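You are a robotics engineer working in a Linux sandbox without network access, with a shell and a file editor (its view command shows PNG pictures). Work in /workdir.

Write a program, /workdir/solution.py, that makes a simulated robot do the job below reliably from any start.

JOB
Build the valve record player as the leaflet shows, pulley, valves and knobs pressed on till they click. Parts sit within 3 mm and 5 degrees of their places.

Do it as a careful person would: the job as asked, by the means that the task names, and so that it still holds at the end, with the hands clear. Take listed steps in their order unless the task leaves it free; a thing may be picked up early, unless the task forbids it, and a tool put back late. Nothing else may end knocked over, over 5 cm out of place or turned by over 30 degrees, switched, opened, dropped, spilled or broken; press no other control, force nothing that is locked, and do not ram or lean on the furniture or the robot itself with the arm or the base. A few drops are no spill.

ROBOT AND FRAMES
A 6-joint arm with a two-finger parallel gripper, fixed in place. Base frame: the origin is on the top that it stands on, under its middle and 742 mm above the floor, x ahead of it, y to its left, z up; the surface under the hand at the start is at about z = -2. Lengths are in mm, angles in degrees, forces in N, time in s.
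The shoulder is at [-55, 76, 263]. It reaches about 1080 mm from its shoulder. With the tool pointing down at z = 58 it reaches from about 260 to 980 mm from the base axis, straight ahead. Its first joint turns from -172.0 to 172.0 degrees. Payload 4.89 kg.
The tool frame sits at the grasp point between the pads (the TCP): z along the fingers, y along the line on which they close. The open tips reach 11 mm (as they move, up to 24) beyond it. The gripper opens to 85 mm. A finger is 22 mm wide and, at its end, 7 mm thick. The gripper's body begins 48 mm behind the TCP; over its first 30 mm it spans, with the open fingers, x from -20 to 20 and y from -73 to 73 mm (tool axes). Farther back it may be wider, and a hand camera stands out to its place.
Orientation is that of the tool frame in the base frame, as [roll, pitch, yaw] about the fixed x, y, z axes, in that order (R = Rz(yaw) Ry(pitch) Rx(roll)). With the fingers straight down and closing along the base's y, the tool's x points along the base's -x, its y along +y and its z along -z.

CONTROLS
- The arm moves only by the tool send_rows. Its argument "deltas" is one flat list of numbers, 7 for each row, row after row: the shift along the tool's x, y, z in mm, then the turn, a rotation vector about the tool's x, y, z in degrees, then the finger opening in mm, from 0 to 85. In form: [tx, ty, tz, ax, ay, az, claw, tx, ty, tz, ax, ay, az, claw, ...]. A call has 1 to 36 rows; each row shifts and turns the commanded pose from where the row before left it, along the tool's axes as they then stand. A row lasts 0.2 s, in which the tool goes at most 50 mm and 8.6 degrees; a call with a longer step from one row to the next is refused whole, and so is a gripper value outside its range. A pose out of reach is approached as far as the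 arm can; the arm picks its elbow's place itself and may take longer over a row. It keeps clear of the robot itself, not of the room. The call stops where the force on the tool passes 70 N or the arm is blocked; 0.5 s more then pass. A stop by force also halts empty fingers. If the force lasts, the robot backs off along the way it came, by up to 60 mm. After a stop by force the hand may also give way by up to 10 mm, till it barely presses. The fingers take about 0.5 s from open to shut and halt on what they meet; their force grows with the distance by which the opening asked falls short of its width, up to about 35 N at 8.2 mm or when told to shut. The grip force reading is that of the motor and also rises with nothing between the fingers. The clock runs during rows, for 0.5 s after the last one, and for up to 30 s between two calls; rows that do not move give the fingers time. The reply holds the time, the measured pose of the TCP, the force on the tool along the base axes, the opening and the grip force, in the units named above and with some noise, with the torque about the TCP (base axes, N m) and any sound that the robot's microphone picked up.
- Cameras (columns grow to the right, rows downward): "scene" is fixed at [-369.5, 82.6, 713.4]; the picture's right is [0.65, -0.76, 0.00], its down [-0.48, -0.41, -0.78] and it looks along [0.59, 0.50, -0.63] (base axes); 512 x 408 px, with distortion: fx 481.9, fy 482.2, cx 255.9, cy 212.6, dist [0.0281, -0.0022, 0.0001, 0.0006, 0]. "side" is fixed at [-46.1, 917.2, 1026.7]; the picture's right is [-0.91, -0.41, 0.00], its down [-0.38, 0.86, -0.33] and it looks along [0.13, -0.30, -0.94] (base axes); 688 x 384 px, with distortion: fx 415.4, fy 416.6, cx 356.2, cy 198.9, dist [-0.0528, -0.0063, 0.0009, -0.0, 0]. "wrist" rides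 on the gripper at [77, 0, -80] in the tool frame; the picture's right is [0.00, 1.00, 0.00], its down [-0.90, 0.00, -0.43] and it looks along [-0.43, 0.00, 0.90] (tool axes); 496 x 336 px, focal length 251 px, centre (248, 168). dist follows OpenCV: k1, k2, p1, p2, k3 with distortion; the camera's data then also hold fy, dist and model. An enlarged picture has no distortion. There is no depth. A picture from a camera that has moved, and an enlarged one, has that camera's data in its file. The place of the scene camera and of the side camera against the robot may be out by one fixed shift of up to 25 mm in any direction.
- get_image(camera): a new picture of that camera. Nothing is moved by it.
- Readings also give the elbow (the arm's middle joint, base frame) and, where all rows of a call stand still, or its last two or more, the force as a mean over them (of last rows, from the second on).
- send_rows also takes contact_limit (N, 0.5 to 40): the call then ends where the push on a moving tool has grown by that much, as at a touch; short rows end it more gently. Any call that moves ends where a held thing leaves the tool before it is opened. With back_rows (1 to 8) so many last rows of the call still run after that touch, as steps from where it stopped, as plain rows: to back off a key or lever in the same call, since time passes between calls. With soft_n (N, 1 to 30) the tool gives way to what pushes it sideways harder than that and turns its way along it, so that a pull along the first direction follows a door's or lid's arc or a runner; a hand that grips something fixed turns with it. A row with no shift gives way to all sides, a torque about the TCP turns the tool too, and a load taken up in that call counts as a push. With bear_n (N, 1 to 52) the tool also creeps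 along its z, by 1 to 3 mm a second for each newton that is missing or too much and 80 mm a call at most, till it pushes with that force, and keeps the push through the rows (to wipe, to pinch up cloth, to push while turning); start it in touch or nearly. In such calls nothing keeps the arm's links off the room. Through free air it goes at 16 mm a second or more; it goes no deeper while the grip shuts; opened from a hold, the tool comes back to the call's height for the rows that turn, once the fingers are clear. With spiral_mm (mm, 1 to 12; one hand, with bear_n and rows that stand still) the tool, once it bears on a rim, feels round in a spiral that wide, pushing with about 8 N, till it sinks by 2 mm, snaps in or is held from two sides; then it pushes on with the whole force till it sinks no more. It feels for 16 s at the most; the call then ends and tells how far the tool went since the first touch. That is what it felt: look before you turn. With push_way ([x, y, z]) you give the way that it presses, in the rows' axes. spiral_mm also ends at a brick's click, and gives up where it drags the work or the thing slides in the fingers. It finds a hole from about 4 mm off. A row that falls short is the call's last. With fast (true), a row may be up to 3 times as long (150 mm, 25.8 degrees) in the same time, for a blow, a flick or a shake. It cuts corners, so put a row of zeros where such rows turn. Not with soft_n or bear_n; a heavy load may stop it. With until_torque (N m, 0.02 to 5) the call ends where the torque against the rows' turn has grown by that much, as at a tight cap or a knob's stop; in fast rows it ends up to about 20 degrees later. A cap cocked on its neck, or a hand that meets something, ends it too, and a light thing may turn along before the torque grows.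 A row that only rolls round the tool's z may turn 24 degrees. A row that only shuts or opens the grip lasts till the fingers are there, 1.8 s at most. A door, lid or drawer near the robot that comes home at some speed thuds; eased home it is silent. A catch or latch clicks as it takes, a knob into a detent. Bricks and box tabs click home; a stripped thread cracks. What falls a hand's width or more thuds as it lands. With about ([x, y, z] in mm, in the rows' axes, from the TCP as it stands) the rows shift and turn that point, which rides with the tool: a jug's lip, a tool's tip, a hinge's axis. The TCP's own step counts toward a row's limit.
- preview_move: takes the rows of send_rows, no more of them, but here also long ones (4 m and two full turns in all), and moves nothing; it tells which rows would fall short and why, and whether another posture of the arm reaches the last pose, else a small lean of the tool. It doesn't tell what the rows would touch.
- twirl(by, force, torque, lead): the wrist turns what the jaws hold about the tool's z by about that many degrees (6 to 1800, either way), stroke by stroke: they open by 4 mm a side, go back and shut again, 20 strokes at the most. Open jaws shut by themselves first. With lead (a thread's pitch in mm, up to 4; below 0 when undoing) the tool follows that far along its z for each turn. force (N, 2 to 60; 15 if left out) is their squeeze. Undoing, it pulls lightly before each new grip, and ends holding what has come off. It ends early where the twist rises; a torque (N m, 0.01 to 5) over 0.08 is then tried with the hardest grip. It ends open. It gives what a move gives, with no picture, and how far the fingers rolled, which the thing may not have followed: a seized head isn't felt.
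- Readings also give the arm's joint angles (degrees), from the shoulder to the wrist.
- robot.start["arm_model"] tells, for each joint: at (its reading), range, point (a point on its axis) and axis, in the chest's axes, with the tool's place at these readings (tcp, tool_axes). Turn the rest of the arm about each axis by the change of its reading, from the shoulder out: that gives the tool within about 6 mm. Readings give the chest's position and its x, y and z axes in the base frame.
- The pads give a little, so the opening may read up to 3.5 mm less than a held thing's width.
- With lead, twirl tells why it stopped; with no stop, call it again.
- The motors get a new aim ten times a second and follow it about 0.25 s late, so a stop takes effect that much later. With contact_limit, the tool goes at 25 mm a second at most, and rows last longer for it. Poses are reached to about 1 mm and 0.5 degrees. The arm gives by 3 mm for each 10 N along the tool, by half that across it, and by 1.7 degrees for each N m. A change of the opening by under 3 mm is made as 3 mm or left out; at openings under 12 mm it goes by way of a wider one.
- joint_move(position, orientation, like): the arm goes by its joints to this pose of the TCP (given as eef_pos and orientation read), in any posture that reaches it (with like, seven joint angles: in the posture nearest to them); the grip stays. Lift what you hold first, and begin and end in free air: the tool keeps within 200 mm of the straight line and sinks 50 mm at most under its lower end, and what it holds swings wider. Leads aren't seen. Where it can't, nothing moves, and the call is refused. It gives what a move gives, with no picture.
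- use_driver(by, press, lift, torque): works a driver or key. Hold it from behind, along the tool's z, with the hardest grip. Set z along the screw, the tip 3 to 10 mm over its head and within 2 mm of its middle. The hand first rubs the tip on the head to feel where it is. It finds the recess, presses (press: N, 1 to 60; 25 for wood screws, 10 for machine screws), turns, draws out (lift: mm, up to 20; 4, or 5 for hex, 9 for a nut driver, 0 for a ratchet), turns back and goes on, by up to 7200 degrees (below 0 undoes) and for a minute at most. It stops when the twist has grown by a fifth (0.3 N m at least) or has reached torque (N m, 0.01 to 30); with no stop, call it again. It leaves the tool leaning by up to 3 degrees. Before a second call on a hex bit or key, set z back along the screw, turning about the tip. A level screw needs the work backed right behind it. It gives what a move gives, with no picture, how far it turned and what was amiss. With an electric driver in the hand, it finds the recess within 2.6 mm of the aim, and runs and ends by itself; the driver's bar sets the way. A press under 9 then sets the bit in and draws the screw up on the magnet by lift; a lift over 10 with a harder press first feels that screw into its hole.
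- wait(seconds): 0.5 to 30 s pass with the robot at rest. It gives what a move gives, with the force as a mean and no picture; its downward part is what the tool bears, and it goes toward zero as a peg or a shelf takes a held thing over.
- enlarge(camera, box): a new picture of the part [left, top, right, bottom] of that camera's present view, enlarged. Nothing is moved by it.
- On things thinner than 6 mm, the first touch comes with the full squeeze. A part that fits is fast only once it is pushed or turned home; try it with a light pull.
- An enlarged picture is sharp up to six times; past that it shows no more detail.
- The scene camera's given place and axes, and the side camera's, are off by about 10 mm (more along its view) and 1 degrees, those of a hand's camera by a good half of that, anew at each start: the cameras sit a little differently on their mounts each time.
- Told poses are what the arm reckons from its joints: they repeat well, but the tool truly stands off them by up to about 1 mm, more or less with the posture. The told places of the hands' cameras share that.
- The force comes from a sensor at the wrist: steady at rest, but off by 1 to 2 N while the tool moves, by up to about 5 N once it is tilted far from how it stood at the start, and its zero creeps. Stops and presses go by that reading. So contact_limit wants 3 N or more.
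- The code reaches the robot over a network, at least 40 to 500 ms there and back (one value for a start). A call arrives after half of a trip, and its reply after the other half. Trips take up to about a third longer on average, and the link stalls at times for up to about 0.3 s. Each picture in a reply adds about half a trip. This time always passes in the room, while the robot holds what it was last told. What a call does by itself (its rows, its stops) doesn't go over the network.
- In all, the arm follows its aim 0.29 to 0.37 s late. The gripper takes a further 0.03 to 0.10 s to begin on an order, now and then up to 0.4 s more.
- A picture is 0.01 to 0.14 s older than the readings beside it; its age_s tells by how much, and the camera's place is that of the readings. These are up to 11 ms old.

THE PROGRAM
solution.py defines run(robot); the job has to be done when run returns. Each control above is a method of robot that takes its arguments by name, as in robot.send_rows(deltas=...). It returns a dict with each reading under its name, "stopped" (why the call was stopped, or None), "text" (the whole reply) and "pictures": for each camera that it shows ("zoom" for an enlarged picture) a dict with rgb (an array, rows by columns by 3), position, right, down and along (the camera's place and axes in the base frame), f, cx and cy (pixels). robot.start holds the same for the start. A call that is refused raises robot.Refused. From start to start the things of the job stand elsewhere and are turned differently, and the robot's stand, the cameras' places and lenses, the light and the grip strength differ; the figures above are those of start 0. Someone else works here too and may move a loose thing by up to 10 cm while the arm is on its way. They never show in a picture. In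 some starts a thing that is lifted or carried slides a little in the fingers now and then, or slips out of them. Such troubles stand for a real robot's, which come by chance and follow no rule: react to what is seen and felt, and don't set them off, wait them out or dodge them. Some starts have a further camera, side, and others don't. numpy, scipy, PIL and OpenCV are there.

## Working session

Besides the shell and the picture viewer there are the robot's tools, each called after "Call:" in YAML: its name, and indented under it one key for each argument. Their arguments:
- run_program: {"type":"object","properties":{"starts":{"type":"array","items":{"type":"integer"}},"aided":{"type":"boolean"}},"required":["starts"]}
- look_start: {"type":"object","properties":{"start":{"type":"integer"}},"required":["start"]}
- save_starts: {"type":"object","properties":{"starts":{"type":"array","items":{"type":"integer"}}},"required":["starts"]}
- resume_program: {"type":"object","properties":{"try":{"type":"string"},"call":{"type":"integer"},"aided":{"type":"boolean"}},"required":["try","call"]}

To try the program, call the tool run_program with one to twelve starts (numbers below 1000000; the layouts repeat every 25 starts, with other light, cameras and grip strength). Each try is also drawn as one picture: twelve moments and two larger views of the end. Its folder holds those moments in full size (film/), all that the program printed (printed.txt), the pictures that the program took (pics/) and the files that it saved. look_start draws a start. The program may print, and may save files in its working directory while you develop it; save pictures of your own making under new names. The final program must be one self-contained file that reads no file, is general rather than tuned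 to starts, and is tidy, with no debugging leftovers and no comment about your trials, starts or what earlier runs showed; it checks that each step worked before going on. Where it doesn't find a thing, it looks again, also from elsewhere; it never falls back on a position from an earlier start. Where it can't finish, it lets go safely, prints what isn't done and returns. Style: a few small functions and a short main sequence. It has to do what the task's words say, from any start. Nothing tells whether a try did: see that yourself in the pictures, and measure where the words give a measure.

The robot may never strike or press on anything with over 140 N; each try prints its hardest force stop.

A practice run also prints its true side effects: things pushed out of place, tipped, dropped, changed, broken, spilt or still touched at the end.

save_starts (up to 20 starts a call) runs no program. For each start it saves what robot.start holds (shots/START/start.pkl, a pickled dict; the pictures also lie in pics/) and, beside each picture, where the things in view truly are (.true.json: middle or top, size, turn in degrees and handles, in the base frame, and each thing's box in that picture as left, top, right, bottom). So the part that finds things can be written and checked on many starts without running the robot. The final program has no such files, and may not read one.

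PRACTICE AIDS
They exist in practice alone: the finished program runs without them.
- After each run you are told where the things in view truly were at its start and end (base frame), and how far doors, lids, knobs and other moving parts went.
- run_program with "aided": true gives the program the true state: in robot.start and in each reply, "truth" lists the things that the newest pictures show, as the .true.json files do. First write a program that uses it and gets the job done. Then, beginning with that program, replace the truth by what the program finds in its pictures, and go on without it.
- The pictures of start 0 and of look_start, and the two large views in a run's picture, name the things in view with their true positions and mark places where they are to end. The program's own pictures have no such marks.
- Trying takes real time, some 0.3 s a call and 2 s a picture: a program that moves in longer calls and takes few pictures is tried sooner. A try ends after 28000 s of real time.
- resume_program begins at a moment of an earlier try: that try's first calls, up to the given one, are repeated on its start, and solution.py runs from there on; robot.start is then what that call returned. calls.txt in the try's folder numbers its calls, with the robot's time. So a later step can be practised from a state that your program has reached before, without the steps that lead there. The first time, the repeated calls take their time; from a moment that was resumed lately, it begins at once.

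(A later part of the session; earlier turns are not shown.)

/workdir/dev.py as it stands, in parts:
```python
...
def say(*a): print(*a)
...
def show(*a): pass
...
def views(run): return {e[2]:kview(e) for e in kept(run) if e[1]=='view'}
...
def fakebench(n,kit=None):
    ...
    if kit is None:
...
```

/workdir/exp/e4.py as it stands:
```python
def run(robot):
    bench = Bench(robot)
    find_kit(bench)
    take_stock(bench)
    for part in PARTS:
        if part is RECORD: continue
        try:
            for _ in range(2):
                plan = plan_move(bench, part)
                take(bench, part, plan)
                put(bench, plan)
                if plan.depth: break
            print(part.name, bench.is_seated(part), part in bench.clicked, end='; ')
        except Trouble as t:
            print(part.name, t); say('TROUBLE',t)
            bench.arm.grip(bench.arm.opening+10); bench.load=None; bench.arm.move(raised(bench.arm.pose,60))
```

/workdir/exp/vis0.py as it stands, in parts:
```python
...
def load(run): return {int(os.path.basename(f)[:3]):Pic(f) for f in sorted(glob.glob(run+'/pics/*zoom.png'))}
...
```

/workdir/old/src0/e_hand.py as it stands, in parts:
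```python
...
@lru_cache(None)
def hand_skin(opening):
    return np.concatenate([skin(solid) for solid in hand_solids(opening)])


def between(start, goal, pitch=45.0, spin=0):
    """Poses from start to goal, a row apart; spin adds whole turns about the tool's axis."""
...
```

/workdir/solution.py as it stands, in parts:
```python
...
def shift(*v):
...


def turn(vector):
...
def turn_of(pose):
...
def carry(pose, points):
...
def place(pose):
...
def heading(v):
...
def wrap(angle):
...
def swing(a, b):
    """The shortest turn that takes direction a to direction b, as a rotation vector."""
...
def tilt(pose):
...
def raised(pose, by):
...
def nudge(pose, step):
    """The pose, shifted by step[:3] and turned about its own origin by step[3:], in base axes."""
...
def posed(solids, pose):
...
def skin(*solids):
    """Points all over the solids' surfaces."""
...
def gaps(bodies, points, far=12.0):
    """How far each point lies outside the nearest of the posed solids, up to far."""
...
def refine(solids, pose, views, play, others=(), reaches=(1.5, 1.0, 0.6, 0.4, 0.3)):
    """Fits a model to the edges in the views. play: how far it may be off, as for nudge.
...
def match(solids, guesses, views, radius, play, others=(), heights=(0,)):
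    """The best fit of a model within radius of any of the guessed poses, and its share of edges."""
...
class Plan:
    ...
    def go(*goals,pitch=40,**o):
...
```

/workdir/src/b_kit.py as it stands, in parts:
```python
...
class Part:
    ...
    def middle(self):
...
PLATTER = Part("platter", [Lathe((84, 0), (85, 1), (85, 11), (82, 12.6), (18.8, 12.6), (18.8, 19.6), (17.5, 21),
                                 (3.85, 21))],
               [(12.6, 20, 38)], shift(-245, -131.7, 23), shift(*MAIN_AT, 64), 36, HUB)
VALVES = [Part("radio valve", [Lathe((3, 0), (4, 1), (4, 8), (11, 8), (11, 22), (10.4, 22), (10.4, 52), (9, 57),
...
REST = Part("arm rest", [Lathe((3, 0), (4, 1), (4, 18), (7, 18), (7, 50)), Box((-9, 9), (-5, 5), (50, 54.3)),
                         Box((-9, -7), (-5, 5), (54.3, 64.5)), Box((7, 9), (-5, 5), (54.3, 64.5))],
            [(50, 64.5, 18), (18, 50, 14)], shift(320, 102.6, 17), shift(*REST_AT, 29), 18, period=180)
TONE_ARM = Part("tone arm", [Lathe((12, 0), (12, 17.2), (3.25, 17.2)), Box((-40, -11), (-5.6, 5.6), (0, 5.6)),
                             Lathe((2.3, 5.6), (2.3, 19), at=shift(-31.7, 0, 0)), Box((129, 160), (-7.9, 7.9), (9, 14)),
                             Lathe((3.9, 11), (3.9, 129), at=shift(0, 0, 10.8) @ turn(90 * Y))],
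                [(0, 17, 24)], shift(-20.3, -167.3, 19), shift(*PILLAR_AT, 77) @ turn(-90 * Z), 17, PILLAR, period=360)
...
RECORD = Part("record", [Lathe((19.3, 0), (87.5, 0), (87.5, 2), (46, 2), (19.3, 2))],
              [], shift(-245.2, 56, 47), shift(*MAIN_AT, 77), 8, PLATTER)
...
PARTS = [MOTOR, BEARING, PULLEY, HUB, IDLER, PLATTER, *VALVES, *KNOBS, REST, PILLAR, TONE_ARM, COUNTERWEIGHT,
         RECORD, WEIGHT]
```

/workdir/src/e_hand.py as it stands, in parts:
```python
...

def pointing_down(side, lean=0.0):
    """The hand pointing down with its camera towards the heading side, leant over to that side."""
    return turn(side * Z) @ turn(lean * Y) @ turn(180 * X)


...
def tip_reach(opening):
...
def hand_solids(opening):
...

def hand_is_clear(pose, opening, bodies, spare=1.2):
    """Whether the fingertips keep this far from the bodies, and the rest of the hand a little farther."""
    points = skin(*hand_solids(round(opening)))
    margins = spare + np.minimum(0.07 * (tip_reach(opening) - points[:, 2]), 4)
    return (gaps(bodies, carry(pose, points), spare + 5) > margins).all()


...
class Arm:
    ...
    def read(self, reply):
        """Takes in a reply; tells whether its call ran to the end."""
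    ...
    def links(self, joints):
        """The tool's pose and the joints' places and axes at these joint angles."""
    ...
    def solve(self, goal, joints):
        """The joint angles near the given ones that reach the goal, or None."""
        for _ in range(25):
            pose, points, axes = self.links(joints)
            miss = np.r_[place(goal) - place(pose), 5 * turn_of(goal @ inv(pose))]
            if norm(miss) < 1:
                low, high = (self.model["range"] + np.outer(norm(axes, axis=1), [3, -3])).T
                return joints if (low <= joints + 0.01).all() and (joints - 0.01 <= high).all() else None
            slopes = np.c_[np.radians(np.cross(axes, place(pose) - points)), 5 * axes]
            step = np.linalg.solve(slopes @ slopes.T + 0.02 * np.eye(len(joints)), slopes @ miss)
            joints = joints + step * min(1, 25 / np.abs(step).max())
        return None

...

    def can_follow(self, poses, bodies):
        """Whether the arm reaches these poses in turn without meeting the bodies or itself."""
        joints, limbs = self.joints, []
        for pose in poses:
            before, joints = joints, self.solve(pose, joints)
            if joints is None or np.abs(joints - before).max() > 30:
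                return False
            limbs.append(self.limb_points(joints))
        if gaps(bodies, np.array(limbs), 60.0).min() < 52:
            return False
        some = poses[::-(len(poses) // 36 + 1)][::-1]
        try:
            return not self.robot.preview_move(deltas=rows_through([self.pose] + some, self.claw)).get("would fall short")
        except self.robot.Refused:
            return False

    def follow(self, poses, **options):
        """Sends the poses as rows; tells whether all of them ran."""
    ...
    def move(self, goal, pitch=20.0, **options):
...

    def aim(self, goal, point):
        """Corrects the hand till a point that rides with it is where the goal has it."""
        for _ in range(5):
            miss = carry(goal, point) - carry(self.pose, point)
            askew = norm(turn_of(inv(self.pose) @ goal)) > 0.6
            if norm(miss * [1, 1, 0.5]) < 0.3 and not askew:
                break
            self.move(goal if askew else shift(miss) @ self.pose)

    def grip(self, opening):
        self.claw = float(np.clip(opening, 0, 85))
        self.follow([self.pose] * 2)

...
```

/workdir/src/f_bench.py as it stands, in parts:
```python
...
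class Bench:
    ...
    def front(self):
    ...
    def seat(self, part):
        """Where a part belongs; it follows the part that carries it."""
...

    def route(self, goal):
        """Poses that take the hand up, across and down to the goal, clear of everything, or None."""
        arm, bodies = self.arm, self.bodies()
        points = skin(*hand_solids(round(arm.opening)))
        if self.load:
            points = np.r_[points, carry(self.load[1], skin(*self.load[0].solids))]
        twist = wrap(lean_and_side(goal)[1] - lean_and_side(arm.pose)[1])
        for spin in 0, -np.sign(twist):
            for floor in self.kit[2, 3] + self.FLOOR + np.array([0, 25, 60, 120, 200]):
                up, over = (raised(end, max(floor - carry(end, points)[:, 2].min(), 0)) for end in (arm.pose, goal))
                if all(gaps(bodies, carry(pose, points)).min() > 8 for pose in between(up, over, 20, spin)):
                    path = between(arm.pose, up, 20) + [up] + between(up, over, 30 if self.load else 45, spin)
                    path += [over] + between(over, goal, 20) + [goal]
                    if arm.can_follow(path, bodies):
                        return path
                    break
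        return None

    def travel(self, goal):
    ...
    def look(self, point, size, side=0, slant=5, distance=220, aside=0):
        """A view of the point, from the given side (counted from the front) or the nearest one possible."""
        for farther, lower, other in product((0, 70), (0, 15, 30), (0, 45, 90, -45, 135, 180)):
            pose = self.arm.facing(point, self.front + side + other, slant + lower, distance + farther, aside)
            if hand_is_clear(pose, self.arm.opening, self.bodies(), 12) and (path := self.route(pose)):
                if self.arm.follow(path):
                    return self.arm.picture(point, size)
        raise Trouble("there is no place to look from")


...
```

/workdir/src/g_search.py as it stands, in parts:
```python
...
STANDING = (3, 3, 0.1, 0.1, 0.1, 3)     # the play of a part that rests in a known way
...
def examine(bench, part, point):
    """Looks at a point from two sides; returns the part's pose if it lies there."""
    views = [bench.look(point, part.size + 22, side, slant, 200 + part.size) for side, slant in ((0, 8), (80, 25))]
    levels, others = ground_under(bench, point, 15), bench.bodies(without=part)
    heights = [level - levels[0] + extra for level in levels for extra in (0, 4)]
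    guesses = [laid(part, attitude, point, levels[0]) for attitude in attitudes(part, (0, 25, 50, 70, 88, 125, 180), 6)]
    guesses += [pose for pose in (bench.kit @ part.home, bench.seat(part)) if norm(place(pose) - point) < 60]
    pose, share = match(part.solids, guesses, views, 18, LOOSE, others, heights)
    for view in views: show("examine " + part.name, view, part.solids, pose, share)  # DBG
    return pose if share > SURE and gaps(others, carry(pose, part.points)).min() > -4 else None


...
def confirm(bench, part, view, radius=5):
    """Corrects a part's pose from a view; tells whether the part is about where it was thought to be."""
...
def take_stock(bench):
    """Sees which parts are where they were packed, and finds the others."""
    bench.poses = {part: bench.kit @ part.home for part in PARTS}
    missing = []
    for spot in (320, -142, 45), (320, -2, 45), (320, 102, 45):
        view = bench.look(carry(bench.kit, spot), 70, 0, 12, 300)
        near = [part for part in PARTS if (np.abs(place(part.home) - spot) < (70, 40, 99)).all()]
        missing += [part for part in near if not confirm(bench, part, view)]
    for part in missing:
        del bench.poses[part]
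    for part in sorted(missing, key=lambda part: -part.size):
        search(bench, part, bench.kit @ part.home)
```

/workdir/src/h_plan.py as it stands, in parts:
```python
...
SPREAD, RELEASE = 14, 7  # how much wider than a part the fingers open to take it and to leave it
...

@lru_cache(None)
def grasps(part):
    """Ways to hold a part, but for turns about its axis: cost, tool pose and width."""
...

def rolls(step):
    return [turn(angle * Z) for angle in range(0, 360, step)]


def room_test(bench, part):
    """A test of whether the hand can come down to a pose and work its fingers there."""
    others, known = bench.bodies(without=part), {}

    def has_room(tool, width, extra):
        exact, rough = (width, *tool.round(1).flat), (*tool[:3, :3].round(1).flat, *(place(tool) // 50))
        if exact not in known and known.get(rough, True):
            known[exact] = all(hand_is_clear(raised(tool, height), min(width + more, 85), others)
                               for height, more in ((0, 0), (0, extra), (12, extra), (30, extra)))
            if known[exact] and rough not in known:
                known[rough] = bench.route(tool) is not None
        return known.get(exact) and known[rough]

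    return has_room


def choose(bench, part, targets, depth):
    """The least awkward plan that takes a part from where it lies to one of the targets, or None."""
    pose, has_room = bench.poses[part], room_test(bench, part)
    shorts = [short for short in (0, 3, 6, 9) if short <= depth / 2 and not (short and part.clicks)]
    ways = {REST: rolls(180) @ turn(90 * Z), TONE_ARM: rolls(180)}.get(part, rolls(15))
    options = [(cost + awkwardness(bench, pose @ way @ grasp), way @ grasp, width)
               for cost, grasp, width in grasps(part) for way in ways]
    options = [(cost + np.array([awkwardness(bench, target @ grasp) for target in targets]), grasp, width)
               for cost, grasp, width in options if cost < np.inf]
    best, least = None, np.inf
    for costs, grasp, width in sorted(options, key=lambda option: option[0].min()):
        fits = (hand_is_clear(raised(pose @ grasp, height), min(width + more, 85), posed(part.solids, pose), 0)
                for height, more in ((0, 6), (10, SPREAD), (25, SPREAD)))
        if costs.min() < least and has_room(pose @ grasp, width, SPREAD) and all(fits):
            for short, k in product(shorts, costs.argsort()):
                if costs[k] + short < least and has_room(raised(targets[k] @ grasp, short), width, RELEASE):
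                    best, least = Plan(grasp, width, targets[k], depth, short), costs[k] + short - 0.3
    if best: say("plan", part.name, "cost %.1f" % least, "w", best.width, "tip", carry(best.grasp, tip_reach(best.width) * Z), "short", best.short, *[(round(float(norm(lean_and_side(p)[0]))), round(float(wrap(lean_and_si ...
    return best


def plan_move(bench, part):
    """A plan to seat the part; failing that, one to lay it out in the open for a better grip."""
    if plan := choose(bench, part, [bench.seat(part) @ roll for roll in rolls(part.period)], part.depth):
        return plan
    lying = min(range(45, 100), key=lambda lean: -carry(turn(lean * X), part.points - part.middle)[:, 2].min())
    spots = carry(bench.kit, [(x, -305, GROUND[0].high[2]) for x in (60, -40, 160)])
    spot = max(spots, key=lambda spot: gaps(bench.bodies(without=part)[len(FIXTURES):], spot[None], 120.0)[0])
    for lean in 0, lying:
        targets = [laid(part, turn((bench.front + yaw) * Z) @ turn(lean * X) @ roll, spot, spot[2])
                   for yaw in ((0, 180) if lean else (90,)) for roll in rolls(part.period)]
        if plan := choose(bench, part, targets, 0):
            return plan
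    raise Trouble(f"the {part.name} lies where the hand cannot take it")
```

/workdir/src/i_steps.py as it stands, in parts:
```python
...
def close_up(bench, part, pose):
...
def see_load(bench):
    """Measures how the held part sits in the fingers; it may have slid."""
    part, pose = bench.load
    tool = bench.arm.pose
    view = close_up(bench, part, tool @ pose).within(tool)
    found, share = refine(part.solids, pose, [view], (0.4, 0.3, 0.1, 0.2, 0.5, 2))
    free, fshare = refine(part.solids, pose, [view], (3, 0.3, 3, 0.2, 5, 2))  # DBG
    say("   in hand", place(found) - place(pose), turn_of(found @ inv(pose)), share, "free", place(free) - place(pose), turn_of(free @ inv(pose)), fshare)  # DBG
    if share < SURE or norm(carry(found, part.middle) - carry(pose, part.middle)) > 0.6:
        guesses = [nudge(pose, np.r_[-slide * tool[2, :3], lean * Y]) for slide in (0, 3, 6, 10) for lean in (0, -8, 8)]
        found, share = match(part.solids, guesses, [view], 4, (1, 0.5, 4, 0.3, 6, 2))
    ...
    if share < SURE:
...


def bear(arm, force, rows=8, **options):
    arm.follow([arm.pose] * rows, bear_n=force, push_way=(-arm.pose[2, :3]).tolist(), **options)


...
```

Call:
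run_program:
  starts: [0]
  aided: true

```text
start 0: the program ran to its end; ended at 125 s after 127 calls; force stops 0; side effects: none; picture: runs/011_start0/film.png
truly, at the start (base frame, mm): main bearing middle [-8.0, 359.0, 13.0], turned 18.0 degrees; spindle hub middle [139.0, 284.0, 45.0], turned -94.0 degrees; drive motor middle [74.0, 354.0, 60.0], turned -94.0 degrees; vinyl single middle [345.0, 902.0, 48.0], turned -94.0 degrees; idler wheel middle [148.0, 414.0, 41.0], turned -94.0 degrees; arm pillar middle [358.0, 400.0, 49.0], turned -94.0 degrees; platter middle [158.0, 914.0, 34.0], turned -94.0 degrees; record weight middle [209.0, 279.0, 45.0], turned -94.0 degrees; tone arm middle [103.0, 632.0, 29.0], turned -4.0 degrees; arm rest middle [353.0, 335.0, 50.0], turned -94.0 degrees; counterweight middle [349.0, 270.0, 42.0], turned -94.0 degrees; motor pulley middle [70.0, 289.0, 41.0], turned -94.0 degrees; radio valve middle [288.0, 404.0, 58.0], turned -94.0 degrees; radio valve middle [283.0, 339.0, 58.0], turned -94.0 degrees; radio valve middle [279.0, 275.0, 58.0], turned -94.0 degrees; control knob middle [218.0, 409.0, 43.0], turned -94.0 degrees
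truly, at the end (base frame, mm): main bearing middle [-8.0, 359.0, 13.0], turned 18.0 degrees; spindle hub middle [139.0, 284.0, 45.0], turned -94.0 degrees; drive motor middle [74.0, 354.0, 60.0], turned -94.0 degrees; vinyl single middle [345.0, 902.0, 48.0], turned -94.0 degrees; idler wheel middle [148.0, 414.0, 41.0], turned -94.0 degrees; arm pillar middle [358.0, 400.0, 49.0], turned -94.0 degrees; platter middle [158.0, 914.0, 34.0], turned -94.0 degrees; record weight middle [209.0, 279.0, 45.0], turned -94.0 degrees; tone arm middle [103.0, 632.0, 29.0], turned -4.0 degrees; counterweight middle [349.0, 270.0, 42.0], turned -94.0 degrees; motor pulley middle [70.0, 289.0, 41.0], turned -94.0 degrees; radio valve middle [288.0, 404.0, 58.0], turned -94.0 degrees; radio valve middle [283.0, 340.0, 58.0], turned -94.0 degrees; radio valve middle [279.0, 275.0, 58.0], turned -94.0 degrees; control knob middle [218.0, 409.0, 43.0], turned -94.0 degrees; control knob middle [214.0, 344.0, 43.0], turned -94.0 degrees
ramp 0 [0.4 0.4 1.8 1.7 1.7 2.5 2.5 3.  3.  3.  2.4 1.6 1.7 1.7 0.4 0.5]
ramp 1 [0.3 1.3 1.3 1.9 2.6 2.5 2.5 3.9 3.9 2.4 2.5 2.5 1.8 1.2 1.2 0.2]
ramp 2 [-0.1  0.7  0.7  1.9  1.9  1.9  2.8  2.7  2.8  2.8  1.8  1.8  0.7  0.6  0.7 -0.2]
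t4 [0.7 0.5 0.5 0.2 0.6 0.3 0. ] [ 0.4 -0.1  0.5  0.2  0.4  0.2  0. ] [-0.4 -0.7 -0.2 -0.3 -0.4 -0.5 -0.1]
tr4z [-0.3  0.4  0.2  0.2  0.5 -0.1  0.3] [ 0.3  0.6  0.5  0.6 -0.2  0.2  0.6] [-0.2 -0.4 -0.7 -0.1 -0.4 -0.3 -0. ]
slow [ 0.1 -0.1 -0.   0.2 -0.2 -0.1  0.1] [0.4 0.4 0.7 1.3 1.8 1.3 1.6] [-0.5 -0.5  0.1 -0.1 -0.5 -0.7 -0.3]
z10 [ 0.3 -0.2  0.4  0.2  0.5  0.   0.4] [1.1 0.9 1.3 1.  1.2 1.2 1.3] [ 0.  -0.1 -0.  -0.4 -0.3 -0.3  0.1]
both [-0.2 -0.1  0.1  0.2 -0.   0.2 -0.1] [1.3 1.2 1.3 1.4 1.3 1.1 1.3] [-0.3 -0.6 -0.6 -0.1 -0.6 -1.1 -0.2]
20 [300.4 701.5  70.7] [-1.52 -4.06 17.28]
40 [300.4 701.6  70.7] [ -4.58 -10.63  37.67]
[300.4 701.6  70.7] [ -4.89 -11.26  40.21]
[300.5 701.6  70.7] [-1.1 -3.5 16.6]
[300.5 701.6  70.7] [-1.18 -3.58 16.97]
[300.  701.2  71.6] [-0.2  0.9  0.3]
```

```bash
cd /workdir && sed -n '3,5p' runs/011_start0/calls.txt | cut -c1-250; python3 - <<'EOF'
p='src/e_hand.py'; s=open(p).read()
s=s.replace('''                low, high = (self.model["range"] + np.outer(norm(axes, axis=1), [3, -3])).T
                return joints if (low <= joints + 0.01).all() and (joints - 0.01 <= high).all() else None
''','''                return joints
''')
s=s.replace('''    def can_follow(self, poses, bodies):
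        """Whether the arm reaches these poses in turn without meeting the bodies or itself."""
        joints, limbs = self.joints, []
        for pose in poses:
            before, joints = joints, self.solve(pose, joints)
            if joints is None or np.abs(joints - before).max() > 30:
                return False
''','''    def can_follow(self, poses, bodies, reserve):
        """Whether the arm gets through the poses, clear of the bodies and itself, with a reserve in its joints."""
        joints, limbs = self.joints, []
        low = np.minimum(self.model["range"][:, 0] + reserve, joints - 1)
        high = np.maximum(self.model["range"][:, 1] - 2, joints + 1)
        for pose in poses:
            before, joints = joints, self.solve(pose, joints)
            if joints is None or np.abs(joints - before).max() > 35 or (joints < low).any() or (joints > high).any():
                return False
''')
a=s.index("    def aim("); b=s.index("    def grip(")
s=s[:a]+'''    def aim(self, goal, point, tries=3):
        """Brings a point that rides with the hand to where the goal has it, by whole steps of the joints."""
        weights = np.array([1, 1, 0.6, 0.5, 0.5, 0.4])
        for _ in range(tries):
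            miss = np.r_[carry(goal, point) - carry(self.pose, point), turn_of(goal @ inv(self.pose))]
            if norm(miss * weights) < 0.35:
                break
            pose, points, axes = self.links(self.joints)
            steps = JOINT_STEP * np.c_[np.radians(np.cross(axes, carry(pose, point) - points)), axes]
            counts = np.linalg.lstsq(steps.T, miss, rcond=0.005)[0].round()
            moves = (counts + list(product((0, -1, 1), repeat=len(counts)))) @ steps
            best = moves[norm((moves - miss) * weights, axis=1).argmin()]
            self.move(nudge(self.pose @ shift(point), best) @ shift(-point))
            say("      aim", miss, carry(goal, point) - carry(self.pose, point))  # DBG

'''+s[b:]
s=s.replace('''def pointing_down(''','''JOINT_STEP = 0.1  # the joints' resolution


def pointing_down(''')
open(p,'w').write(s)

p='src/f_bench.py'; s=open(p).read()
s=s.replace("def route(self, goal):","def route(self, goal, headroom=0, reserve=3):").replace("self.FLOOR + np.array","self.FLOOR + headroom + np.array").replace("arm.can_follow(path, bodies)","arm.can_follow(path, bodies, reserve)")
s=s.replace("(path := self.route(pose))","(path := self.route(pose, reserve=12))")
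open(p,'w').write(s)

p='src/h_plan.py'; s=open(p).read()
a=s.index("@lru_cache(None)\ndef grasps"); b=s.index("def room_test")
s=s[:a]+'''def rolls(step):
    return np.array([turn(angle * Z) for angle in range(0, 360, step)])


def grasps(part):
    """All ways to hold a part: their costs, tool poses and widths."""
    found = []
    pitches = [*range(-170, 181, 10), -15, -5, 5, 15]
    for (rank, (low, high, width)), pitch, past in product(enumerate(part.holds), pitches, (0, 3, 6)):
        stretch = np.outer(np.arange(low + 0.25, high, 0.5), Z)
        for height in np.arange(low - 10.5, high, 2) + 11 * abs(np.sin(np.radians(pitch))):
            tips = shift(-np.sign(pitch) * past, 0, height) @ pointing_down(0, pitch)
            x, _, z = carry(inv(tips), stretch).T
            touch = 0.5 * ((np.abs(x) < 9) & (z < 0) & (z > -18)).sum()
            if touch >= 4.5 and (pitch or not past):
                cost = 3 * rank + 60 / touch + norm(carry(tips, -9 * Z) - part.middle) / 30
                found.append((cost, tips @ shift(0, 0, -tip_reach(width)), width))
    length = 2 * part.middle[2]
    for aside, way in product((0, -4, 4), (90, -90)) if part.size < 35 else ():
        endwise = shift(part.middle) @ turn(way * X) @ pointing_down(0) @ shift(aside, 0, 3 - tip_reach(length))
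        found.append((20 + abs(aside), endwise, length))
    costs, tools, widths = map(np.array, zip(*found))
    ways = {REST: rolls(180) @ turn(90 * Z), TONE_ARM: rolls(180)}.get(part, rolls(15))
    return np.tile(costs, len(ways)), (ways[:, None] @ tools).reshape(-1, 4, 4), np.tile(widths, len(ways))


def awkwardness(bench, poses):
    """The cost of a hand's poses: none with the hand upright and its camera to the front."""
    lean = np.degrees(np.arccos(np.clip(-poses[..., 2, 2], -1, 1)))
    side = wrap(heading([poses[..., 0, 0], poses[..., 1, 0]]) - bench.front)
    return np.where(lean > 61, np.inf, (lean / 14) ** 2 + lean / 8 + np.abs(side - 5) / 60)


'''+s[b:]
s=s.replace("bench.route(tool) is not None","bench.route(tool, 2 * part.middle[2], 12) is not None")
a=s.index("    ways = {REST: rolls(180) @ turn(90 * Z), TONE_ARM: rolls(180)}.get(part, rolls(15))\n    options"); b=s.index("        if costs.min() < least")
s=s[:a]+'''    taking, tools, widths = grasps(part)
    taking = taking + awkwardness(bench, pose @ tools)
    options = [(cost + awkwardness(bench, targets @ grasp), grasp, width)
               for cost, grasp, width in zip(taking, tools, widths) if cost < np.inf]
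    best, least = None, np.inf
    for costs, grasp, width in sorted(options, key=lambda option: option[0].min()):
        fits = (gaps(posed(part.solids, pose), carry(raised(pose @ grasp, height), hand_skin(width + more))).min() > 0.2
                for height, more in ((0, 2), (10, SPREAD - 4), (25, SPREAD - 4)))
'''+s[b:]
s=s.replace("min(width + more, 85), others","width + more, others")
s=s.replace("[bench.seat(part) @ roll for roll in rolls(part.period)]","bench.seat(part) @ rolls(part.period)").replace("choose(bench, part, targets, 0)","choose(bench, part, np.array(targets), 0)")
open(p,'w').write(s)

p='src/e_hand.py'; s=open(p).read()
s=s.replace('''def hand_is_clear(''','''def hand_skin(opening):
    return skin(*hand_solids(min(round(opening), 85)))


def hand_is_clear(''').replace('''    points = skin(*hand_solids(round(opening)))
    margins = spare + np.minimum(0.07 * (tip_reach(opening) - points[:, 2]), 4)''','''    points = hand_skin(opening)
    margins = spare + np.minimum(0.07 * (points[:, 2].max() - points[:, 2]), 4)''')
open(p,'w').write(s)
p='src/f_bench.py'; s=open(p).read()
s=s.replace("skin(*hand_solids(round(arm.opening)))","hand_skin(arm.opening)")
open(p,'w').write(s)
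p='src/b_kit.py'; s=open(p).read()
s=s.replace("(12.6, 20, 38)","(11.8, 19.6, 38)")
open(p,'w').write(s)

p='src/g_search.py'; s=open(p).read()
s=s.replace("carry(bench.kit, spot), 70, 0, 12, 300","carry(bench.kit, spot), 85, 0, 12, 300")
s=s.replace('''    for view in views: show("examine''','''    if tilt(pose) > 90 and part.reversible:
        pose = pose @ shift(2 * part.middle) @ turn(180 * X)
    if tilt(pose) < 3:
        pose = nudge(pose @ shift(part.middle), np.r_[0 * Z, swing(pose[:3, 2], Z)]) @ shift(-part.middle)
    floating = min(carry(pose, part.points)[:, 2].min() - np.r_[levels, [g[2, 3] for g in guesses[count:]]], key=abs)
    if abs(floating) < 2:
        pose = refine(part.solids, raised(pose, -floating), views[:1], STANDING, others)[0]
    say("examined", carry(inv(bench.kit) @ pose, part.middle), tilt(pose), floating, share)  # DBG
    for view in views: show("examine''')
s=s.replace("    guesses += [pose for pose in","    count = len(guesses)\n    guesses += [pose for pose in")
open(p,'w').write(s)

p='src/i_steps.py'; s=open(p).read()
a=s.index("def bear(")
s=s[:a]+'''def feel_in(bench, plan):
    """Lowers the held part into its place; where it bears on the rim, the hand feels round for the hole."""
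    arm, foot = bench.arm, place(bench.load[1])
    goal = plan.target @ inv(bench.load[1])
    arm.aim(raised(goal, plan.depth + 1.5), foot)
    if plan.depth:
        arm.aim(raised(goal, plan.depth - 3.5), foot, tries=1)
        say("   entered", plan.depth - (arm.pose - goal)[2, 3], arm.force)  # DBG
        if (arm.pose - goal)[2, 3] > plan.depth - 2:
            arm.move(raised(arm.pose, 3))
            arm.follow([arm.pose] * 8, bear_n=10, spiral_mm=3, push_way=(-arm.pose[2, :3]).tolist())
    arm.move(raised(arm.pose, plan.short - 0.7 - (arm.pose - goal)[2, 3]), 3, contact_limit=25)
    say("   left", (arm.pose - goal)[:3, 3], arm.force)  # DBG
    return (arm.pose - goal)[2, 3] < max(plan.depth - 4, 3)


def put(bench, plan):
    """Brings the held part over its place, feels it in and lets go."""
    arm, part = bench.arm, bench.load[0]
    bench.travel(raised(plan.target @ inv(bench.load[1]), plan.depth + 12))
    see_load(bench)
    feel_in(bench, plan)
    arm.grip(plan.width + RELEASE)
    bench.poses[part], bench.load = plan.target, None
    arm.move(raised(arm.pose, 2 * part.middle[2] + 10))
    if not confirm(bench, part, close_up(bench, part, plan.target)):
        say("NOT CONFIRMED")


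def press(bench, part):
    """Presses on the part's top with the shut fingertips, harder step by step, till it clicks."""
    arm, tips = bench.arm, tip_reach(0) * Z
    top = shift(carry(bench.poses[part], 2 * part.middle)) @ pointing_down(bench.front) @ shift(-tips)
    arm.grip(0)
    bench.travel(raised(top, 10))
    arm.aim(raised(top, 4), tips)
    clicks, idle, sunk = arm.clicks, arm.force, 0
    while arm.clicks == clicks and (arm.force - idle)[2] < 52 and sunk < 45:
        arm.move(shift(*0.08 * (arm.force - idle)[:2], -3) @ arm.pose)
        sunk += 3
    say("   pressed", arm.clicks - clicks, arm.force, (arm.pose - top)[:3, 3])  # DBG
    arm.move(raised(arm.pose, sunk + 25))
    if arm.clicks > clicks:
        bench.clicked.add(part)
'''
s=s.replace("found, share = refine(part.solids, pose, [view], (0.4, 0.3, 0.1, 0.2, 0.5, 2))","found, share = match(part.solids, [pose], [view], 2.4, (1, 1, 0.1, 0.2, 0.5, 2))")
s=s.replace("free, fshare = refine(part.solids, pose,","free, fshare = refine(part.solids, found,").replace("part.middle)) > 0.6:","part.middle)) > 1:")
open(p,'w').write(s)
p='exp/e4.py'; s=open(p).read()
s=s.replace("            print(part.name, bench.is","            if part.clicks: press(bench,part)\n            print(part.name, bench.is")
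open(p,'w').write(s)
EOF
cat > t.py <<'EOF'
from dev import *
for n in range(25):
    b=fakebench(n); part=PLATTER
    for p in PARTS[:PARTS.index(part)]: b.poses[p]=b.kit@p.seat
    t=time.time(); print(n,round(norm(place(b.poses[part])[:2]-[60,0])),round(norm(place(b.poses[RECORD])[:2]-[60,0])),end=' ')
    try: p=plan_move(b,part)
    except Trouble as e: print(e)
EOF
time python3 t.py; cat src/[a-y]_*.py exp/e4.py > solution.py
```

```text
3 4.5 s send_rows
4 5.3 s send_rows
5 6.2 s send_rows
0 920 946 plan platter cost 11.9 w 38 tip [-0.78  2.9  14.26] short 0 (5, 15) (5, 0) depth 36 tilt 0
1 912 954 plan platter cost 9.5 w 38 tip [ 0.   0.  13.3] short 0 (0, 0) (0, 0) depth 36 tilt 0
2 925 958 plan platter cost 12.1 w 38 tip [-1.5   2.6  14.26] short 0 (5, 30) (5, 0) depth 36 tilt 0
3 955 977 plan platter cost 15.9 w 38 tip [-5.8   1.55 15.21] short 0 (10, 75) (10, 0) depth 36 tilt 0
4 898 933 plan platter cost 9.5 w 38 tip [ 0.   0.  13.3] short 0 (0, 0) (0, 0) depth 36 tilt 0
5 935 973 plan platter cost 12.6 w 38 tip [-2.6   1.5  14.26] short 0 (5, 60) (5, 0) depth 36 tilt 0
6 943 964 plan platter cost 15.4 w 38 tip [-4.24  4.24 15.21] short 0 (10, 45) (10, 0) depth 36 tilt 0
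7 918 937 plan platter cost 11.9 w 38 tip [-0.78  2.9  14.26] short 0 (5, 15) (5, 0) depth 36 tilt 0
8 900 922 plan platter cost 9.5 w 38 tip [ 0.   0.  13.3] short 0 (0, 0) (0, 0) depth 36 tilt 0
9 934 969 plan platter cost 12.6 w 38 tip [-2.6   1.5  14.26] short 0 (5, 60) (5, 0) depth 36 tilt 0
10 976 1013 plan platter cost 18.4 w 38 tip [-5.8   1.55 16.15] short 0 (15, 75) (15, 0) depth 36 tilt 0
11 926 954 plan platter cost 12.4 w 38 tip [-2.12  2.12 14.26] short 0 (5, 45) (5, 0) depth 36 tilt 0
12 933 968 plan platter cost 12.6 w 38 tip [-2.6   1.5  14.26] short 0 (5, 60) (5, 0) depth 36 tilt 0
13 910 954 plan platter cost 9.5 w 38 tip [ 0.   0.  13.3] short 0 (0, 0) (0, 0) depth 36 tilt 0
14 935 972 plan platter cost 12.6 w 38 tip [-2.6   1.5  14.26] short 0 (5, 60) (5, 0) depth 36 tilt 0
15 876 903 plan platter cost 9.5 w 38 tip [ 0.   0.  13.3] short 0 (0, 0) (0, 0) depth 36 tilt 0
16 926 951 plan platter cost 12.4 w 38 tip [-2.12  2.12 14.26] short 0 (5, 45) (5, 0) depth 36 tilt 0
17 932 972 plan platter cost 12.6 w 38 tip [-2.6   1.5  14.26] short 0 (5, 60) (5, 0) depth 36 tilt 0
18 916 948 plan platter cost 11.9 w 38 tip [-0.78  2.9  14.26] short 0 (5, 15) (5, 0) depth 36 tilt 0
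19 904 948 plan platter cost 9.5 w 38 tip [ 0.   0.  13.3] short 0 (0, 0) (0, 0) depth 36 tilt 0
20 901 927 plan platter cost 9.5 w 38 tip [ 0.   0.  13.3] short 0 (0, 0) (0, 0) depth 36 tilt 0
21 954 991 plan platter cost 15.9 w 38 tip [-5.8   1.55 15.21] short 0 (10, 75) (10, 0) depth 36 tilt 0
22 915 948 plan platter cost 11.8 w 38 tip [ 0.    3.   14.26] short 0 (5, 0) (5, 0) depth 36 tilt 0
23 908 957 plan platter cost 9.5 w 38 tip [ 0.   0.  13.3] short 0 (0, 0) (0, 0) depth 36 tilt 0
24 931 966 plan platter cost 12.4 w 38 tip [-2.12  2.12 14.26] short 0 (5, 45) (5, 0) depth 36 tilt 0
real	6m44.305s
user	6m43.051s
sys	0m0.148s
```

Call:
run_program:
  starts: [0]
  aided: true

```text
start 0: the program ran to its end; ended at 753 s after 820 calls; force stops 0; side effects: none; picture: runs/012_start0/film.png
truly, at the start (base frame, mm): main bearing middle [-8.0, 359.0, 13.0], turned 18.0 degrees; spindle hub middle [139.0, 284.0, 45.0], turned -94.0 degrees; drive motor middle [74.0, 354.0, 60.0], turned -94.0 degrees; vinyl single middle [345.0, 902.0, 48.0], turned -94.0 degrees; idler wheel middle [148.0, 414.0, 41.0], turned -94.0 degrees; arm pillar middle [358.0, 400.0, 49.0], turned -94.0 degrees; platter middle [158.0, 914.0, 34.0], turned -94.0 degrees; record weight middle [209.0, 279.0, 45.0], turned -94.0 degrees; tone arm middle [103.0, 632.0, 29.0], turned -4.0 degrees; arm rest middle [353.0, 335.0, 50.0], turned -94.0 degrees; counterweight middle [349.0, 270.0, 42.0], turned -94.0 degrees; motor pulley middle [70.0, 289.0, 41.0], turned -94.0 degrees; radio valve middle [288.0, 404.0, 58.0], turned -94.0 degrees; radio valve middle [283.0, 339.0, 58.0], turned -94.0 degrees; radio valve middle [279.0, 275.0, 58.0], turned -94.0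 degrees; control knob middle [218.0, 409.0, 43.0], turned -94.0 degrees
truly, at the end (base frame, mm): main bearing middle [273.0, 661.0, 40.0], turned 12.0 degrees; spindle hub middle [272.0, 661.0, 65.0], turned -124.0 degrees; drive motor middle [366.0, 744.0, 48.0], turned -57.0 degrees; vinyl single middle [345.0, 902.0, 48.0], turned -94.0 degrees; idler wheel middle [355.0, 721.0, 67.0], turned -48.0 degrees; arm pillar middle [332.0, 535.0, 61.0], turned -139.0 degrees; platter middle [272.0, 661.0, 74.0], turned -124.0 degrees; record weight middle [273.0, 661.0, 86.0], turned -94.0 degrees; tone arm middle [272.0, 538.0, 87.0], turned -93.0 degrees; arm rest middle [237.0, 541.0, 61.0], turned -94.0 degrees; counterweight middle [364.0, 533.0, 90.0], turned -94.0 degrees; motor pulley middle [366.0, 744.0, 67.0], turned -64.0 degrees; radio valve middle [360.0, 481.0, 80.0], turned -94.0 degrees; radio valve middle [317.0, 484.0, 80.0], turned -94.0 degrees; radio valve middle [276.0, 487.0, 80.0], turned -94.0 degrees; control knob middle [232.0, 490.0, 58.0], turned -94.0 degrees
drive motor True False; main bearing True False; motor pulley True False; spindle hub True False; idler wheel True False; platter True False; radio valve False False; radio valve True False; radio valve False False; control knob True False; control knob True False; arm rest True False; arm pillar True False; tone arm True False; counterweight True False; record weight True False;
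```

```bash
cd /workdir && L=runs/012_start0/log.txt; grep -E 'plan|in hand|SLID|entered|left|pressed|NOT|examined|off' $L | tail -n +15 | cut -c1-130 | sed 's/  */ /g'; grep '    \. ' $L | cut -c60- | grep '[a-z]' | sed 's/^[^a-z]*//' | cut -c1-120 | sort | uniq -c; grep -B22 pressed $L | sed -n '8,23p;34,47p' | cut -c1-120
```

```text
 68.4 examined [ 319.75 -259.4 13. ] 0.0 -0.79 0.68
 68.4 plan drive motor cost 8.5 w 28.0 tip [ 0. 0. 25.5] short 0 (0, 0) (0, 30) depth 24 tilt 0
 103.1 off [ 319.72 -177.62 35. ] [-0.14 0.27 -0. ]
 108.5 in hand [0.05 0.16 0.01] [ 0.02 -0. -0. ] 0.74 free [-0.32 0.19 0.56] [ 0.03 0.09 -0.01] 0.76
 115.0 in hand [-0.31 -0.14 0.01] [-0.01 -0.03 -0. ] 0.82 free [-0.61 -0.12 0.57] [-0.01 0.13 0. ] 0.86
 119.5 entered 3.42 [-0.1 0.5 -0.5]
 122.0 left [ 0.07 -0.26 -0.02] [-0.5 -0.1 2.7]
 124.8 off [-88.57 86.26 23. ] [-0.17 0.16 -0. ]
 124.8 plan main bearing cost 10.4 w 28.0 tip [-0. 0. 23.5] short 0 (0, 4) (0, 0) depth 22 tilt 0
 146.0 off [ 319.97 -259.41 -2. ] [ 0.22 -0.01 -0. ]
 154.1 in hand [ 0.06 -0.25 0. ] [-0.01 0.02 -0. ] 0.76 free [-0.1 -0.24 0.26] [-0. 0.13 -0. ] 0.78
 160.3 in hand [0.02 0.11 0. ] [-0. 0.04 -0. ] 0.78 free [-0.08 0.14 0.18] [-0. 0.16 -0. ] 0.78
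 165.0 entered 4.21 [ 0.6 0.4 -0.4]
 167.2 left [-0.52 0.44 -0.11] [0.2 0.6 0.2]
 170.0 off [-0.31 -0.44 25. ] [-0.31 -0.44 -0. ]
 170.0 plan motor pulley cost 6.4 w 16.0 tip [0. 0. 1.5] short 0 (0, 0) (0, 30) depth 11 tilt 0
 176.0 off [ 384.79 -177.6 35. ] [0.15 0.02 0. ]
 183.4 in hand [-0.06 0.41 -0. ] [ 0. 0.02 -0. ] 0.63 free [ 0.64 0.38 -0.78] [-0. -0.48 -0. ] 0.69
 189.8 in hand [ 0.32 0.11 -0. ] [ 0. 0.01 -0. ] 0.69 free [ 0.77 0.07 -0.49] [-0. 0.06 -0. ] 0.73
 194.3 entered 1.6 [0.5 1.6 3.4]
 214.5 left [-1.33 -1.67 0.1 ] [3.5 2.9 9.6]
 217.9 off [-88.09 86.7 61. ] [0.48 0.44 0. ]
 238.4 pressed 0 [-3.9 -6.8 58. ] [ 1.22 0.84 -0.58]
 240.1 plan spindle hub cost 7.4 w 7 tip [ 1.5 -2.6 38.41] short 0 (10, 30) (10, 0) depth 26 tilt 0
 258.1 off [ 384.66 -107.63 9. ] [ 0.04 0.18 -0. ]
 266.7 in hand [-0.21 0.63 0. ] [ 0. -0.03 0.03] 0.62 free [-0.59 0.64 1.09] [-0.01 0.19 -0.09] 0.7
 272.6 in hand [-0.06 -0.28 0. ] [-0. -0.04 -0.07] 0.66 free [-0.29 -0.25 0.35] [-0. -0.1 -0.08] 0.74
 277.2 entered 4.45 [0.1 0.2 0.3]
 279.7 left [-0.11 -0.75 0.25] [ 0.1 -0.3 0.3]
 282.9 off [ 0.04 -0.53 29. ] [ 0.35 -0.1 -0. ]
 282.9 plan idler wheel cost 6.6 w 30.0 tip [0. 0. 1.5] short 0 (0, 0) (0, 45) depth 12 tilt 0
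 288.5 off [ 254.69 -107.56 34.99] [-0.27 0.67 -0.01]
 296.6 in hand [0.69 1.17 0.01] [-0. 0.07 -0. ] 0.72 free [0.18 1.16 0.83] [ 0. 0.28 -0.01] 0.85
 296.6 SLID [0.42 1.15 0.59] [ 0.01 0.52 -0. ] 0.84
 303.0 in hand [-0. -0.37 -0. ] [ 0.01 -0.04 -0. ] 0.85 free [-0.11 -0.37 0.09] [ 0.01 -0.26 -0.01] 0.85
 307.5 entered 1.79 [ 0. -1.3 3.4]
 316.9 left [ 0.3 -1. -0.89] [0.1 0.7 0.8]
 319.5 off [-65.1 78.08 60.99] [ 0.6 0.18 -0.01]
 319.5 plan platter cost 12.1 w 38 tip [-1.5 2.6 14.26] short 0 (5, 30) (5, 0) depth 36 tilt 0
 341.5 off [-244.9 -131.47 23. ] [ 0.1 0.23 -0. ]
 349.1 in hand [0.22 0.34 0.01] [-0.01 -0.04 0.05] 0.57 free [0.09 0.3 0.39] [-0.01 -0.35 0.07] 0.6
 354.1 in hand [ 0.33 -0.54 0. ] [ 0.01 -0.03 -0.1 ] 0.5 free [ 0.03 -0.47 0.26] [ 0.02 -0.32 -0.12] 0.57
 358.9 entered 3.25 [ 0.2 0.7 -2.7]
 362.2 left [-0.09 -0.21 -0.25] [-0.2 -0.1 -0.4]
 364.8 off [ 0.24 -0.28 63.99] [ 0.2 0.26 -0.01]
 364.8 plan radio valve cost 5.1 w 22.0 tip [0. 0. 9.5] short 0 (0, 0) (0, 0) depth 8 tilt 0
 370.6 off [254.55 32.19 27. ] [-0.23 0.21 0. ]
 379.9 in hand [0.29 0.05 0. ] [ 0. -0.07 -0. ] 0.61 free [-0.02 0.05 -0.24] [ 0.01 -1.08 -0. ] 0.61
 383.6 in hand [-0.08 0.18 -0. ] [ 0.01 -0. -0.01] 0.54 free [-0.51 0.18 0.39] [ 0.01 -0.45 -0.01] 0.59
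 386.1 entered 1.5 [-0.8 -0.1 5.9]
 397.9 left [ 0.34 -0.04 3.8 ] [-2.7 -1.4 12.8]
 401.3 off [173.72 100.81 49. ] [ 0.12 2.41 -0. ]
 419.2 pressed 0 [-10.8 -3.6 62.4] [-1.79 1.51 -0.87]
 420.7 plan radio valve cost 5.1 w 22.0 tip [0. 0. 9.5] short 0 (0, 0) (0, 0) depth 8 tilt 0
 426.0 off [319.46 32.28 27. ] [-0.15 0.28 0. ]
 435.3 in hand [ 0.42 -0.48 -0. ] [ 0. -0.04 -0. ] 0.59 free [ 0.16 -0.5 -0.13] [ 0. -1. -0.] 0.63
 439.1 in hand [-0.37 0.08 0. ] [ 0.01 -0.04 0.01] 0.58 free [-0.43 0.07 -0.07] [ 0.02 -0.23 0.02] 0.58
 443.7 entered 1.5 [-0.8 0.7 4.8]
 451.8 left [-0.63 -0.29 4.1 ] [-1.8 -1.3 12.8]
 455.1 off [173.59 58.16 49. ] [-0.01 1.76 0. ]
 472.7 pressed 0 [-3.5 -7.1 63. ] [ 1.84 0.39 -0.88]
 474.1 plan radio valve cost 5.1 w 22.0 tip [0. 0. 9.5] short 0 (0, 0) (0, 0) depth 8 tilt 0
 479.4 off [384.56 32.49 27. ] [0.23 0.41 0. ]
 487.6 in hand [0.34 0.44 0. ] [-0.01 -0.03 -0. ] 0.64 free [ 0.19 0.42 -0.17] [-0.03 -0.66 -0.02] 0.63
 492.1 in hand [-0.1 -0.08 0. ] [-0.01 -0.02 -0. ] 0.61 free [-0.34 -0.06 0.2 ] [-0.01 -0.19 -0. ] 0.62
 495.7 entered 1.4 [-0.1 0.6 5.4]
 508.2 left [-0.14 -0.23 3.8 ] [-2.5 -1.5 12.8]
 511.6 off [173.49 16.43 49. ] [-0.11 2.03 0. ]
 528.0 pressed 0 [-3.4 -5.7 56.7] [ 0.97 0.68 -0.78]
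 529.5 plan control knob cost 5.0 w 22.0 tip [0. 0. 1.5] short 0 (0, 0) (0, 0) depth 12 tilt 0
 533.8 off [254.39 -37.25 35. ] [-0.42 0.63 -0. ]
 541.5 in hand [0.28 0.56 0. ] [ 0.01 -0.01 -0. ] 0.8 free [-0.28 0.61 0.62] [ 0.01 -0.22 -0. ] 0.81
 544.8 in hand [0.27 0.01 0. ] [ 0. -0.03 -0. ] 0.78 free [-0.1 0.04 0.41] [ 0.01 -0.21 -0. ] 0.78
 549.4 entered 3.11 [0.3 1.6 1.1]
 551.1 left [0.09 0.33 1.19] [-0.4 -0.2 5.4]
 554.1 off [173.11 -28.59 50. ] [-0.49 1.01 0. ]
 568.7 pressed 0 [-4.4 -5.8 58.9] [ 0.07 0.16 -0.58]
 570.2 plan control knob cost 5.0 w 22.0 tip [0. 0. 1.5] short 0 (0, 0) (0, 0) depth 12 tilt 0
 574.8 off [319.48 -37.35 35. ] [-0.19 0.55 -0. ]
 579.3 in hand [ 0.07 -0.02 0.01] [ 0. -0.05 -0. ] 0.79 free [-0.46 0.01 0.63] [ 0.01 -0.24 0. ] 0.81
 583.0 in hand [0.31 0.26 0. ] [ 0. -0.06 0. ] 0.72 free [-0.06 0.28 0.4 ] [ 0.01 -0.35 0. ] 0.75
 587.6 entered 1.61 [-0.3 1.3 3.7]
 595.9 left [-1.09 0.41 1.09] [-0.1 0.5 5.7]
 598.9 off [173.3 -71.55 50.01] [-0.3 0.05 0.01]
 615.9 pressed 0 [-2.6 -5.2 57.1] [-0.26 0.75 -0.58]
 617.4 plan arm rest cost 4.8 w 18.0 tip [ 0. 0. 47.5] short 0 (0, 0) (0, 0) depth 18 tilt 0
 622.1 off [319.33 102.76 17. ] [-0.34 0.49 -0. ]
 630.0 in hand [ 0.02 -0.02 0. ] [-0.01 -0.04 0.14] 0.56 free [-0.33 -0.03 0.54] [-0.01 0.03 0.22] 0.59
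 635.3 in hand [-0.11 -0.24 0. ] [-0.01 0. -0.03] 0.65 free [-0.34 -0.22 0.22] [-0.02 -0.05 -0.06] 0.66
 640.0 entered 3.41 [-0.2 1. 0.9]
 642.0 left [ 0.65 -0.07 0.09] [0.2 0.9 1.6]
 645.0 off [121.45 -27.58 29. ] [-0.15 0.12 -0. ]
 645.0 plan arm pillar cost 4.0 w 26.0 tip [ 0. 0. 23.5] short 0 (0, 0) (0, -45) depth 20 tilt 0
 650.5 off [254.28 102.64 15. ] [-0.35 0.5 -0. ]
 660.1 in hand [0.22 0.15 0.01] [-0.01 0. -0. ] 0.65 free [-0.13 0.18 0.46] [0. 0.09 0. ] 0.68
 665.0 in hand [-0.38 -0.34 0. ] [0.02 0.01 0.02] 0.74 free [-0.52 -0.33 0.3 ] [0.05 0.18 0.03] 0.77
 667.4 entered 3.61 [0.9 1.7 1.5]
 669.4 left [0.18 0.04 0.29] [2.6 2.6 2.7]
 672.4 off [121.48 67.26 27. ] [-0.12 -0.04 -0. ]
 672.4 plan tone arm cost 7.1 w 24 tip [0. 0. 1.5] short 0 (0, 90) (0, 0) depth 17 tilt 0
 679.5 off [ -20.38 -167.52 19. ] [-0.08 -0.22 -0. ]
 687.4 in hand [0.42 0.28 0. ] [-0. 0.01 -0.21] 0.79 free [0.33 0.29 0.5 ] [-0. 0.7 -0.24] 0.82
 692.5 in hand [0.46 0. 0. ] [-0. 0.01 0.05] 0.8 free [0.37 0.01 0.26] [-0. 0.49 0.03] 0.82
 697.1 entered 3.9 [-0.2 0.9 0.5]
 699.0 left [0.36 0.38 0.3 ] [-0.5 0.7 3.1]
 701.6 off [121.17 67.72 77. ] [-0.3 0.46 0. ]
 701.6 plan counterweight cost 5.5 w 22.0 tip [0. 0. 1.5] short 0 (0, 0) (0, 0) depth 13.5 tilt 0
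 707.0 off [384.02 102.64 34.99] [-0.45 0.33 -0.01]
 711.2 in hand [0.11 0.38 0.01] [ 0.01 0.05 -0. ] 0.74 free [-0.47 0.43 0.7 ] [ 0.02 -0.07 -0.01] 0.83
 715.8 in hand [ 0.19 -0.06 0.01] [ 0. 0.1 -0. ] 0.8 free [-0.33 -0.03 0.65] [ 0.01 0.13 -0.01] 0.83
 720.3 entered 3.22 [-0.3 0.4 0.9]
 722.0 left [0.26 0.29 0.28] [-0.2 0.4 3.8]
 724.5 off [120.74 99.99 82.6 ] [-0.35 0.56 -0. ]
 724.5 plan record weight cost 3.3 w 52.0 tip [0. 0. 1.5] short 0 (0, 0) (0, 0) depth 15 tilt 0
 730.4 off [384.35 -37.45 34.99] [-0.24 0.17 -0.01]
 738.3 in hand [ 0.43 -0.37 0.02] [ 0.01 0.09 -0.01] 0.74 free [ 0.17 -0.31 0.46] [ 0.02 0.14 -0.01] 0.84
 743.7 in hand [0.16 0.09 0.02] [ 0.01 0.11 -0.01] 0.76 free [-0.37 0.15 0.57] [ 0.02 -0.21 -0.02] 0.86
 748.4 entered 3.45 [-0.7 0.9 -1.6]
 750.2 left [ 0.25 0.14 -1.05] [-0.9 1.1 -1.1]
 752.8 off [ 2.49 -4.92 85. ] [ 2.25 -4.65 -0. ]
 752.8 NOT CONFIRMED
      2 ard: snap
      4 heard: snap
      5 stopped in row 8: it sank and bears again, or is held from two sides; the commanded pose is now the measured one the too
      1 the tool went since the first touch: [-0.9, -0.9, -0.8]
 224.3       aim [-0.28  0.24 -0.72 -0.07  0.41  0.43] [ 0.9  -0.69  0.28]
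 225.4     . [364.9 742.9 101. ] [-0.5  0.2  0.6] 0.0 27.5 
 225.4       aim [ 0.9  -0.69  0.28 -0.12 -0.29 -0.07] [-0.1   0.11  0.18]
 226.5     . [365.  742.7  98. ] [-0.4  0.1  0.4] 0.0 28.0 
 227.6     . [365.1 742.9  97.9] [-0.5 -0.4  4.1] 0.0 24.9 
 228.6     . [364.9 742.9  97.8] [0.  0.2 9.1] 0.0 25.4 
 229.7     . [365.2 743.1  97.7] [-1.1 -1.1 15.2] 0.0 24.8 
 230.8     . [365.5 743.1  97.6] [-2.7 -1.6 20.5] 0.0 25.0 
 231.9     . [365.4 743.7  96.8] [-2.6 -4.3 25.5] 0.0 28.5  heard: snap
 233.0     . [365.5 743.5  96.8] [-2.9 -2.2 30.2] 0.0 24.5 
 234.1     . [365.7 743.7  96.7] [-3.4 -3.4 36. ] 0.0 25.1 
 235.1     . [365.7 743.8  96.7] [-2.8 -3.6 41.2] 0.0 24.9 
 236.2     . [365.8 743.9  96.7] [-3.9 -5.4 47.1] 0.0 25.2 
 237.3     . [365.8 743.8  96.7] [-3.3 -5.3 52.1] 0.0 25.0 
 238.4     . [365.9 743.9  96.6] [-3.9 -6.8 58. ] 0.0 25.1 
 238.4    pressed 0 [-3.9 -6.8 58. ] [ 1.22  0.84 -0.58]
 407.3       aim [-0.74 -0.22 -0.53 -0.28  0.32  0.03] [ 0.7  -0.37 -0.43]
 408.4     . [361.3 480.4 139.6] [-0.4  0.4  3.9] 0.0 25.0 
 408.4       aim [ 0.7  -0.37 -0.43  0.1  -0.01  0.03] [-0.16  0.53 -0.43]
 409.4     . [361.9 481.1 139.5] [-0.1  0.2  9.6] 0.0 25.4 
 410.5     . [362.3 481.1 138.2] [0.3 1.1 8.8] 0.0 25.2 
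 411.6     . [362.  481.6 135.3] [-2.3  0.1 14.3] 0.0 24.9  heard: snap
 412.7     . [361.4 482.2 135.1] [-2.9 -0.3 21. ] 0.0 24.8 
 413.8     . [360.9 481.8 134.8] [-4.  -0.1 27.8] 0.0 25.1 
 414.9     . [361.  482.4 134.8] [-5.9 -0.3 33.1] 0.0 24.6 
 415.9     . [360.9 482.5 134.7] [-5.8 -1.1 39.6] 0.0 25.0 
 417.0     . [360.8 482.6 134.8] [-7.  -2.3 47.1] 0.0 24.6 
 418.1     . [360.  482.6 134.7] [-8.2 -2.5 54.3] 0.0 25.7 
 419.2     . [359.3 482.4 134.3] [-10.8  -3.6  62.4] 0.0 24.5 
 419.2    pressed 0 [-10.8  -3.6  62.4] [-1.79  1.51 -0.87]
```

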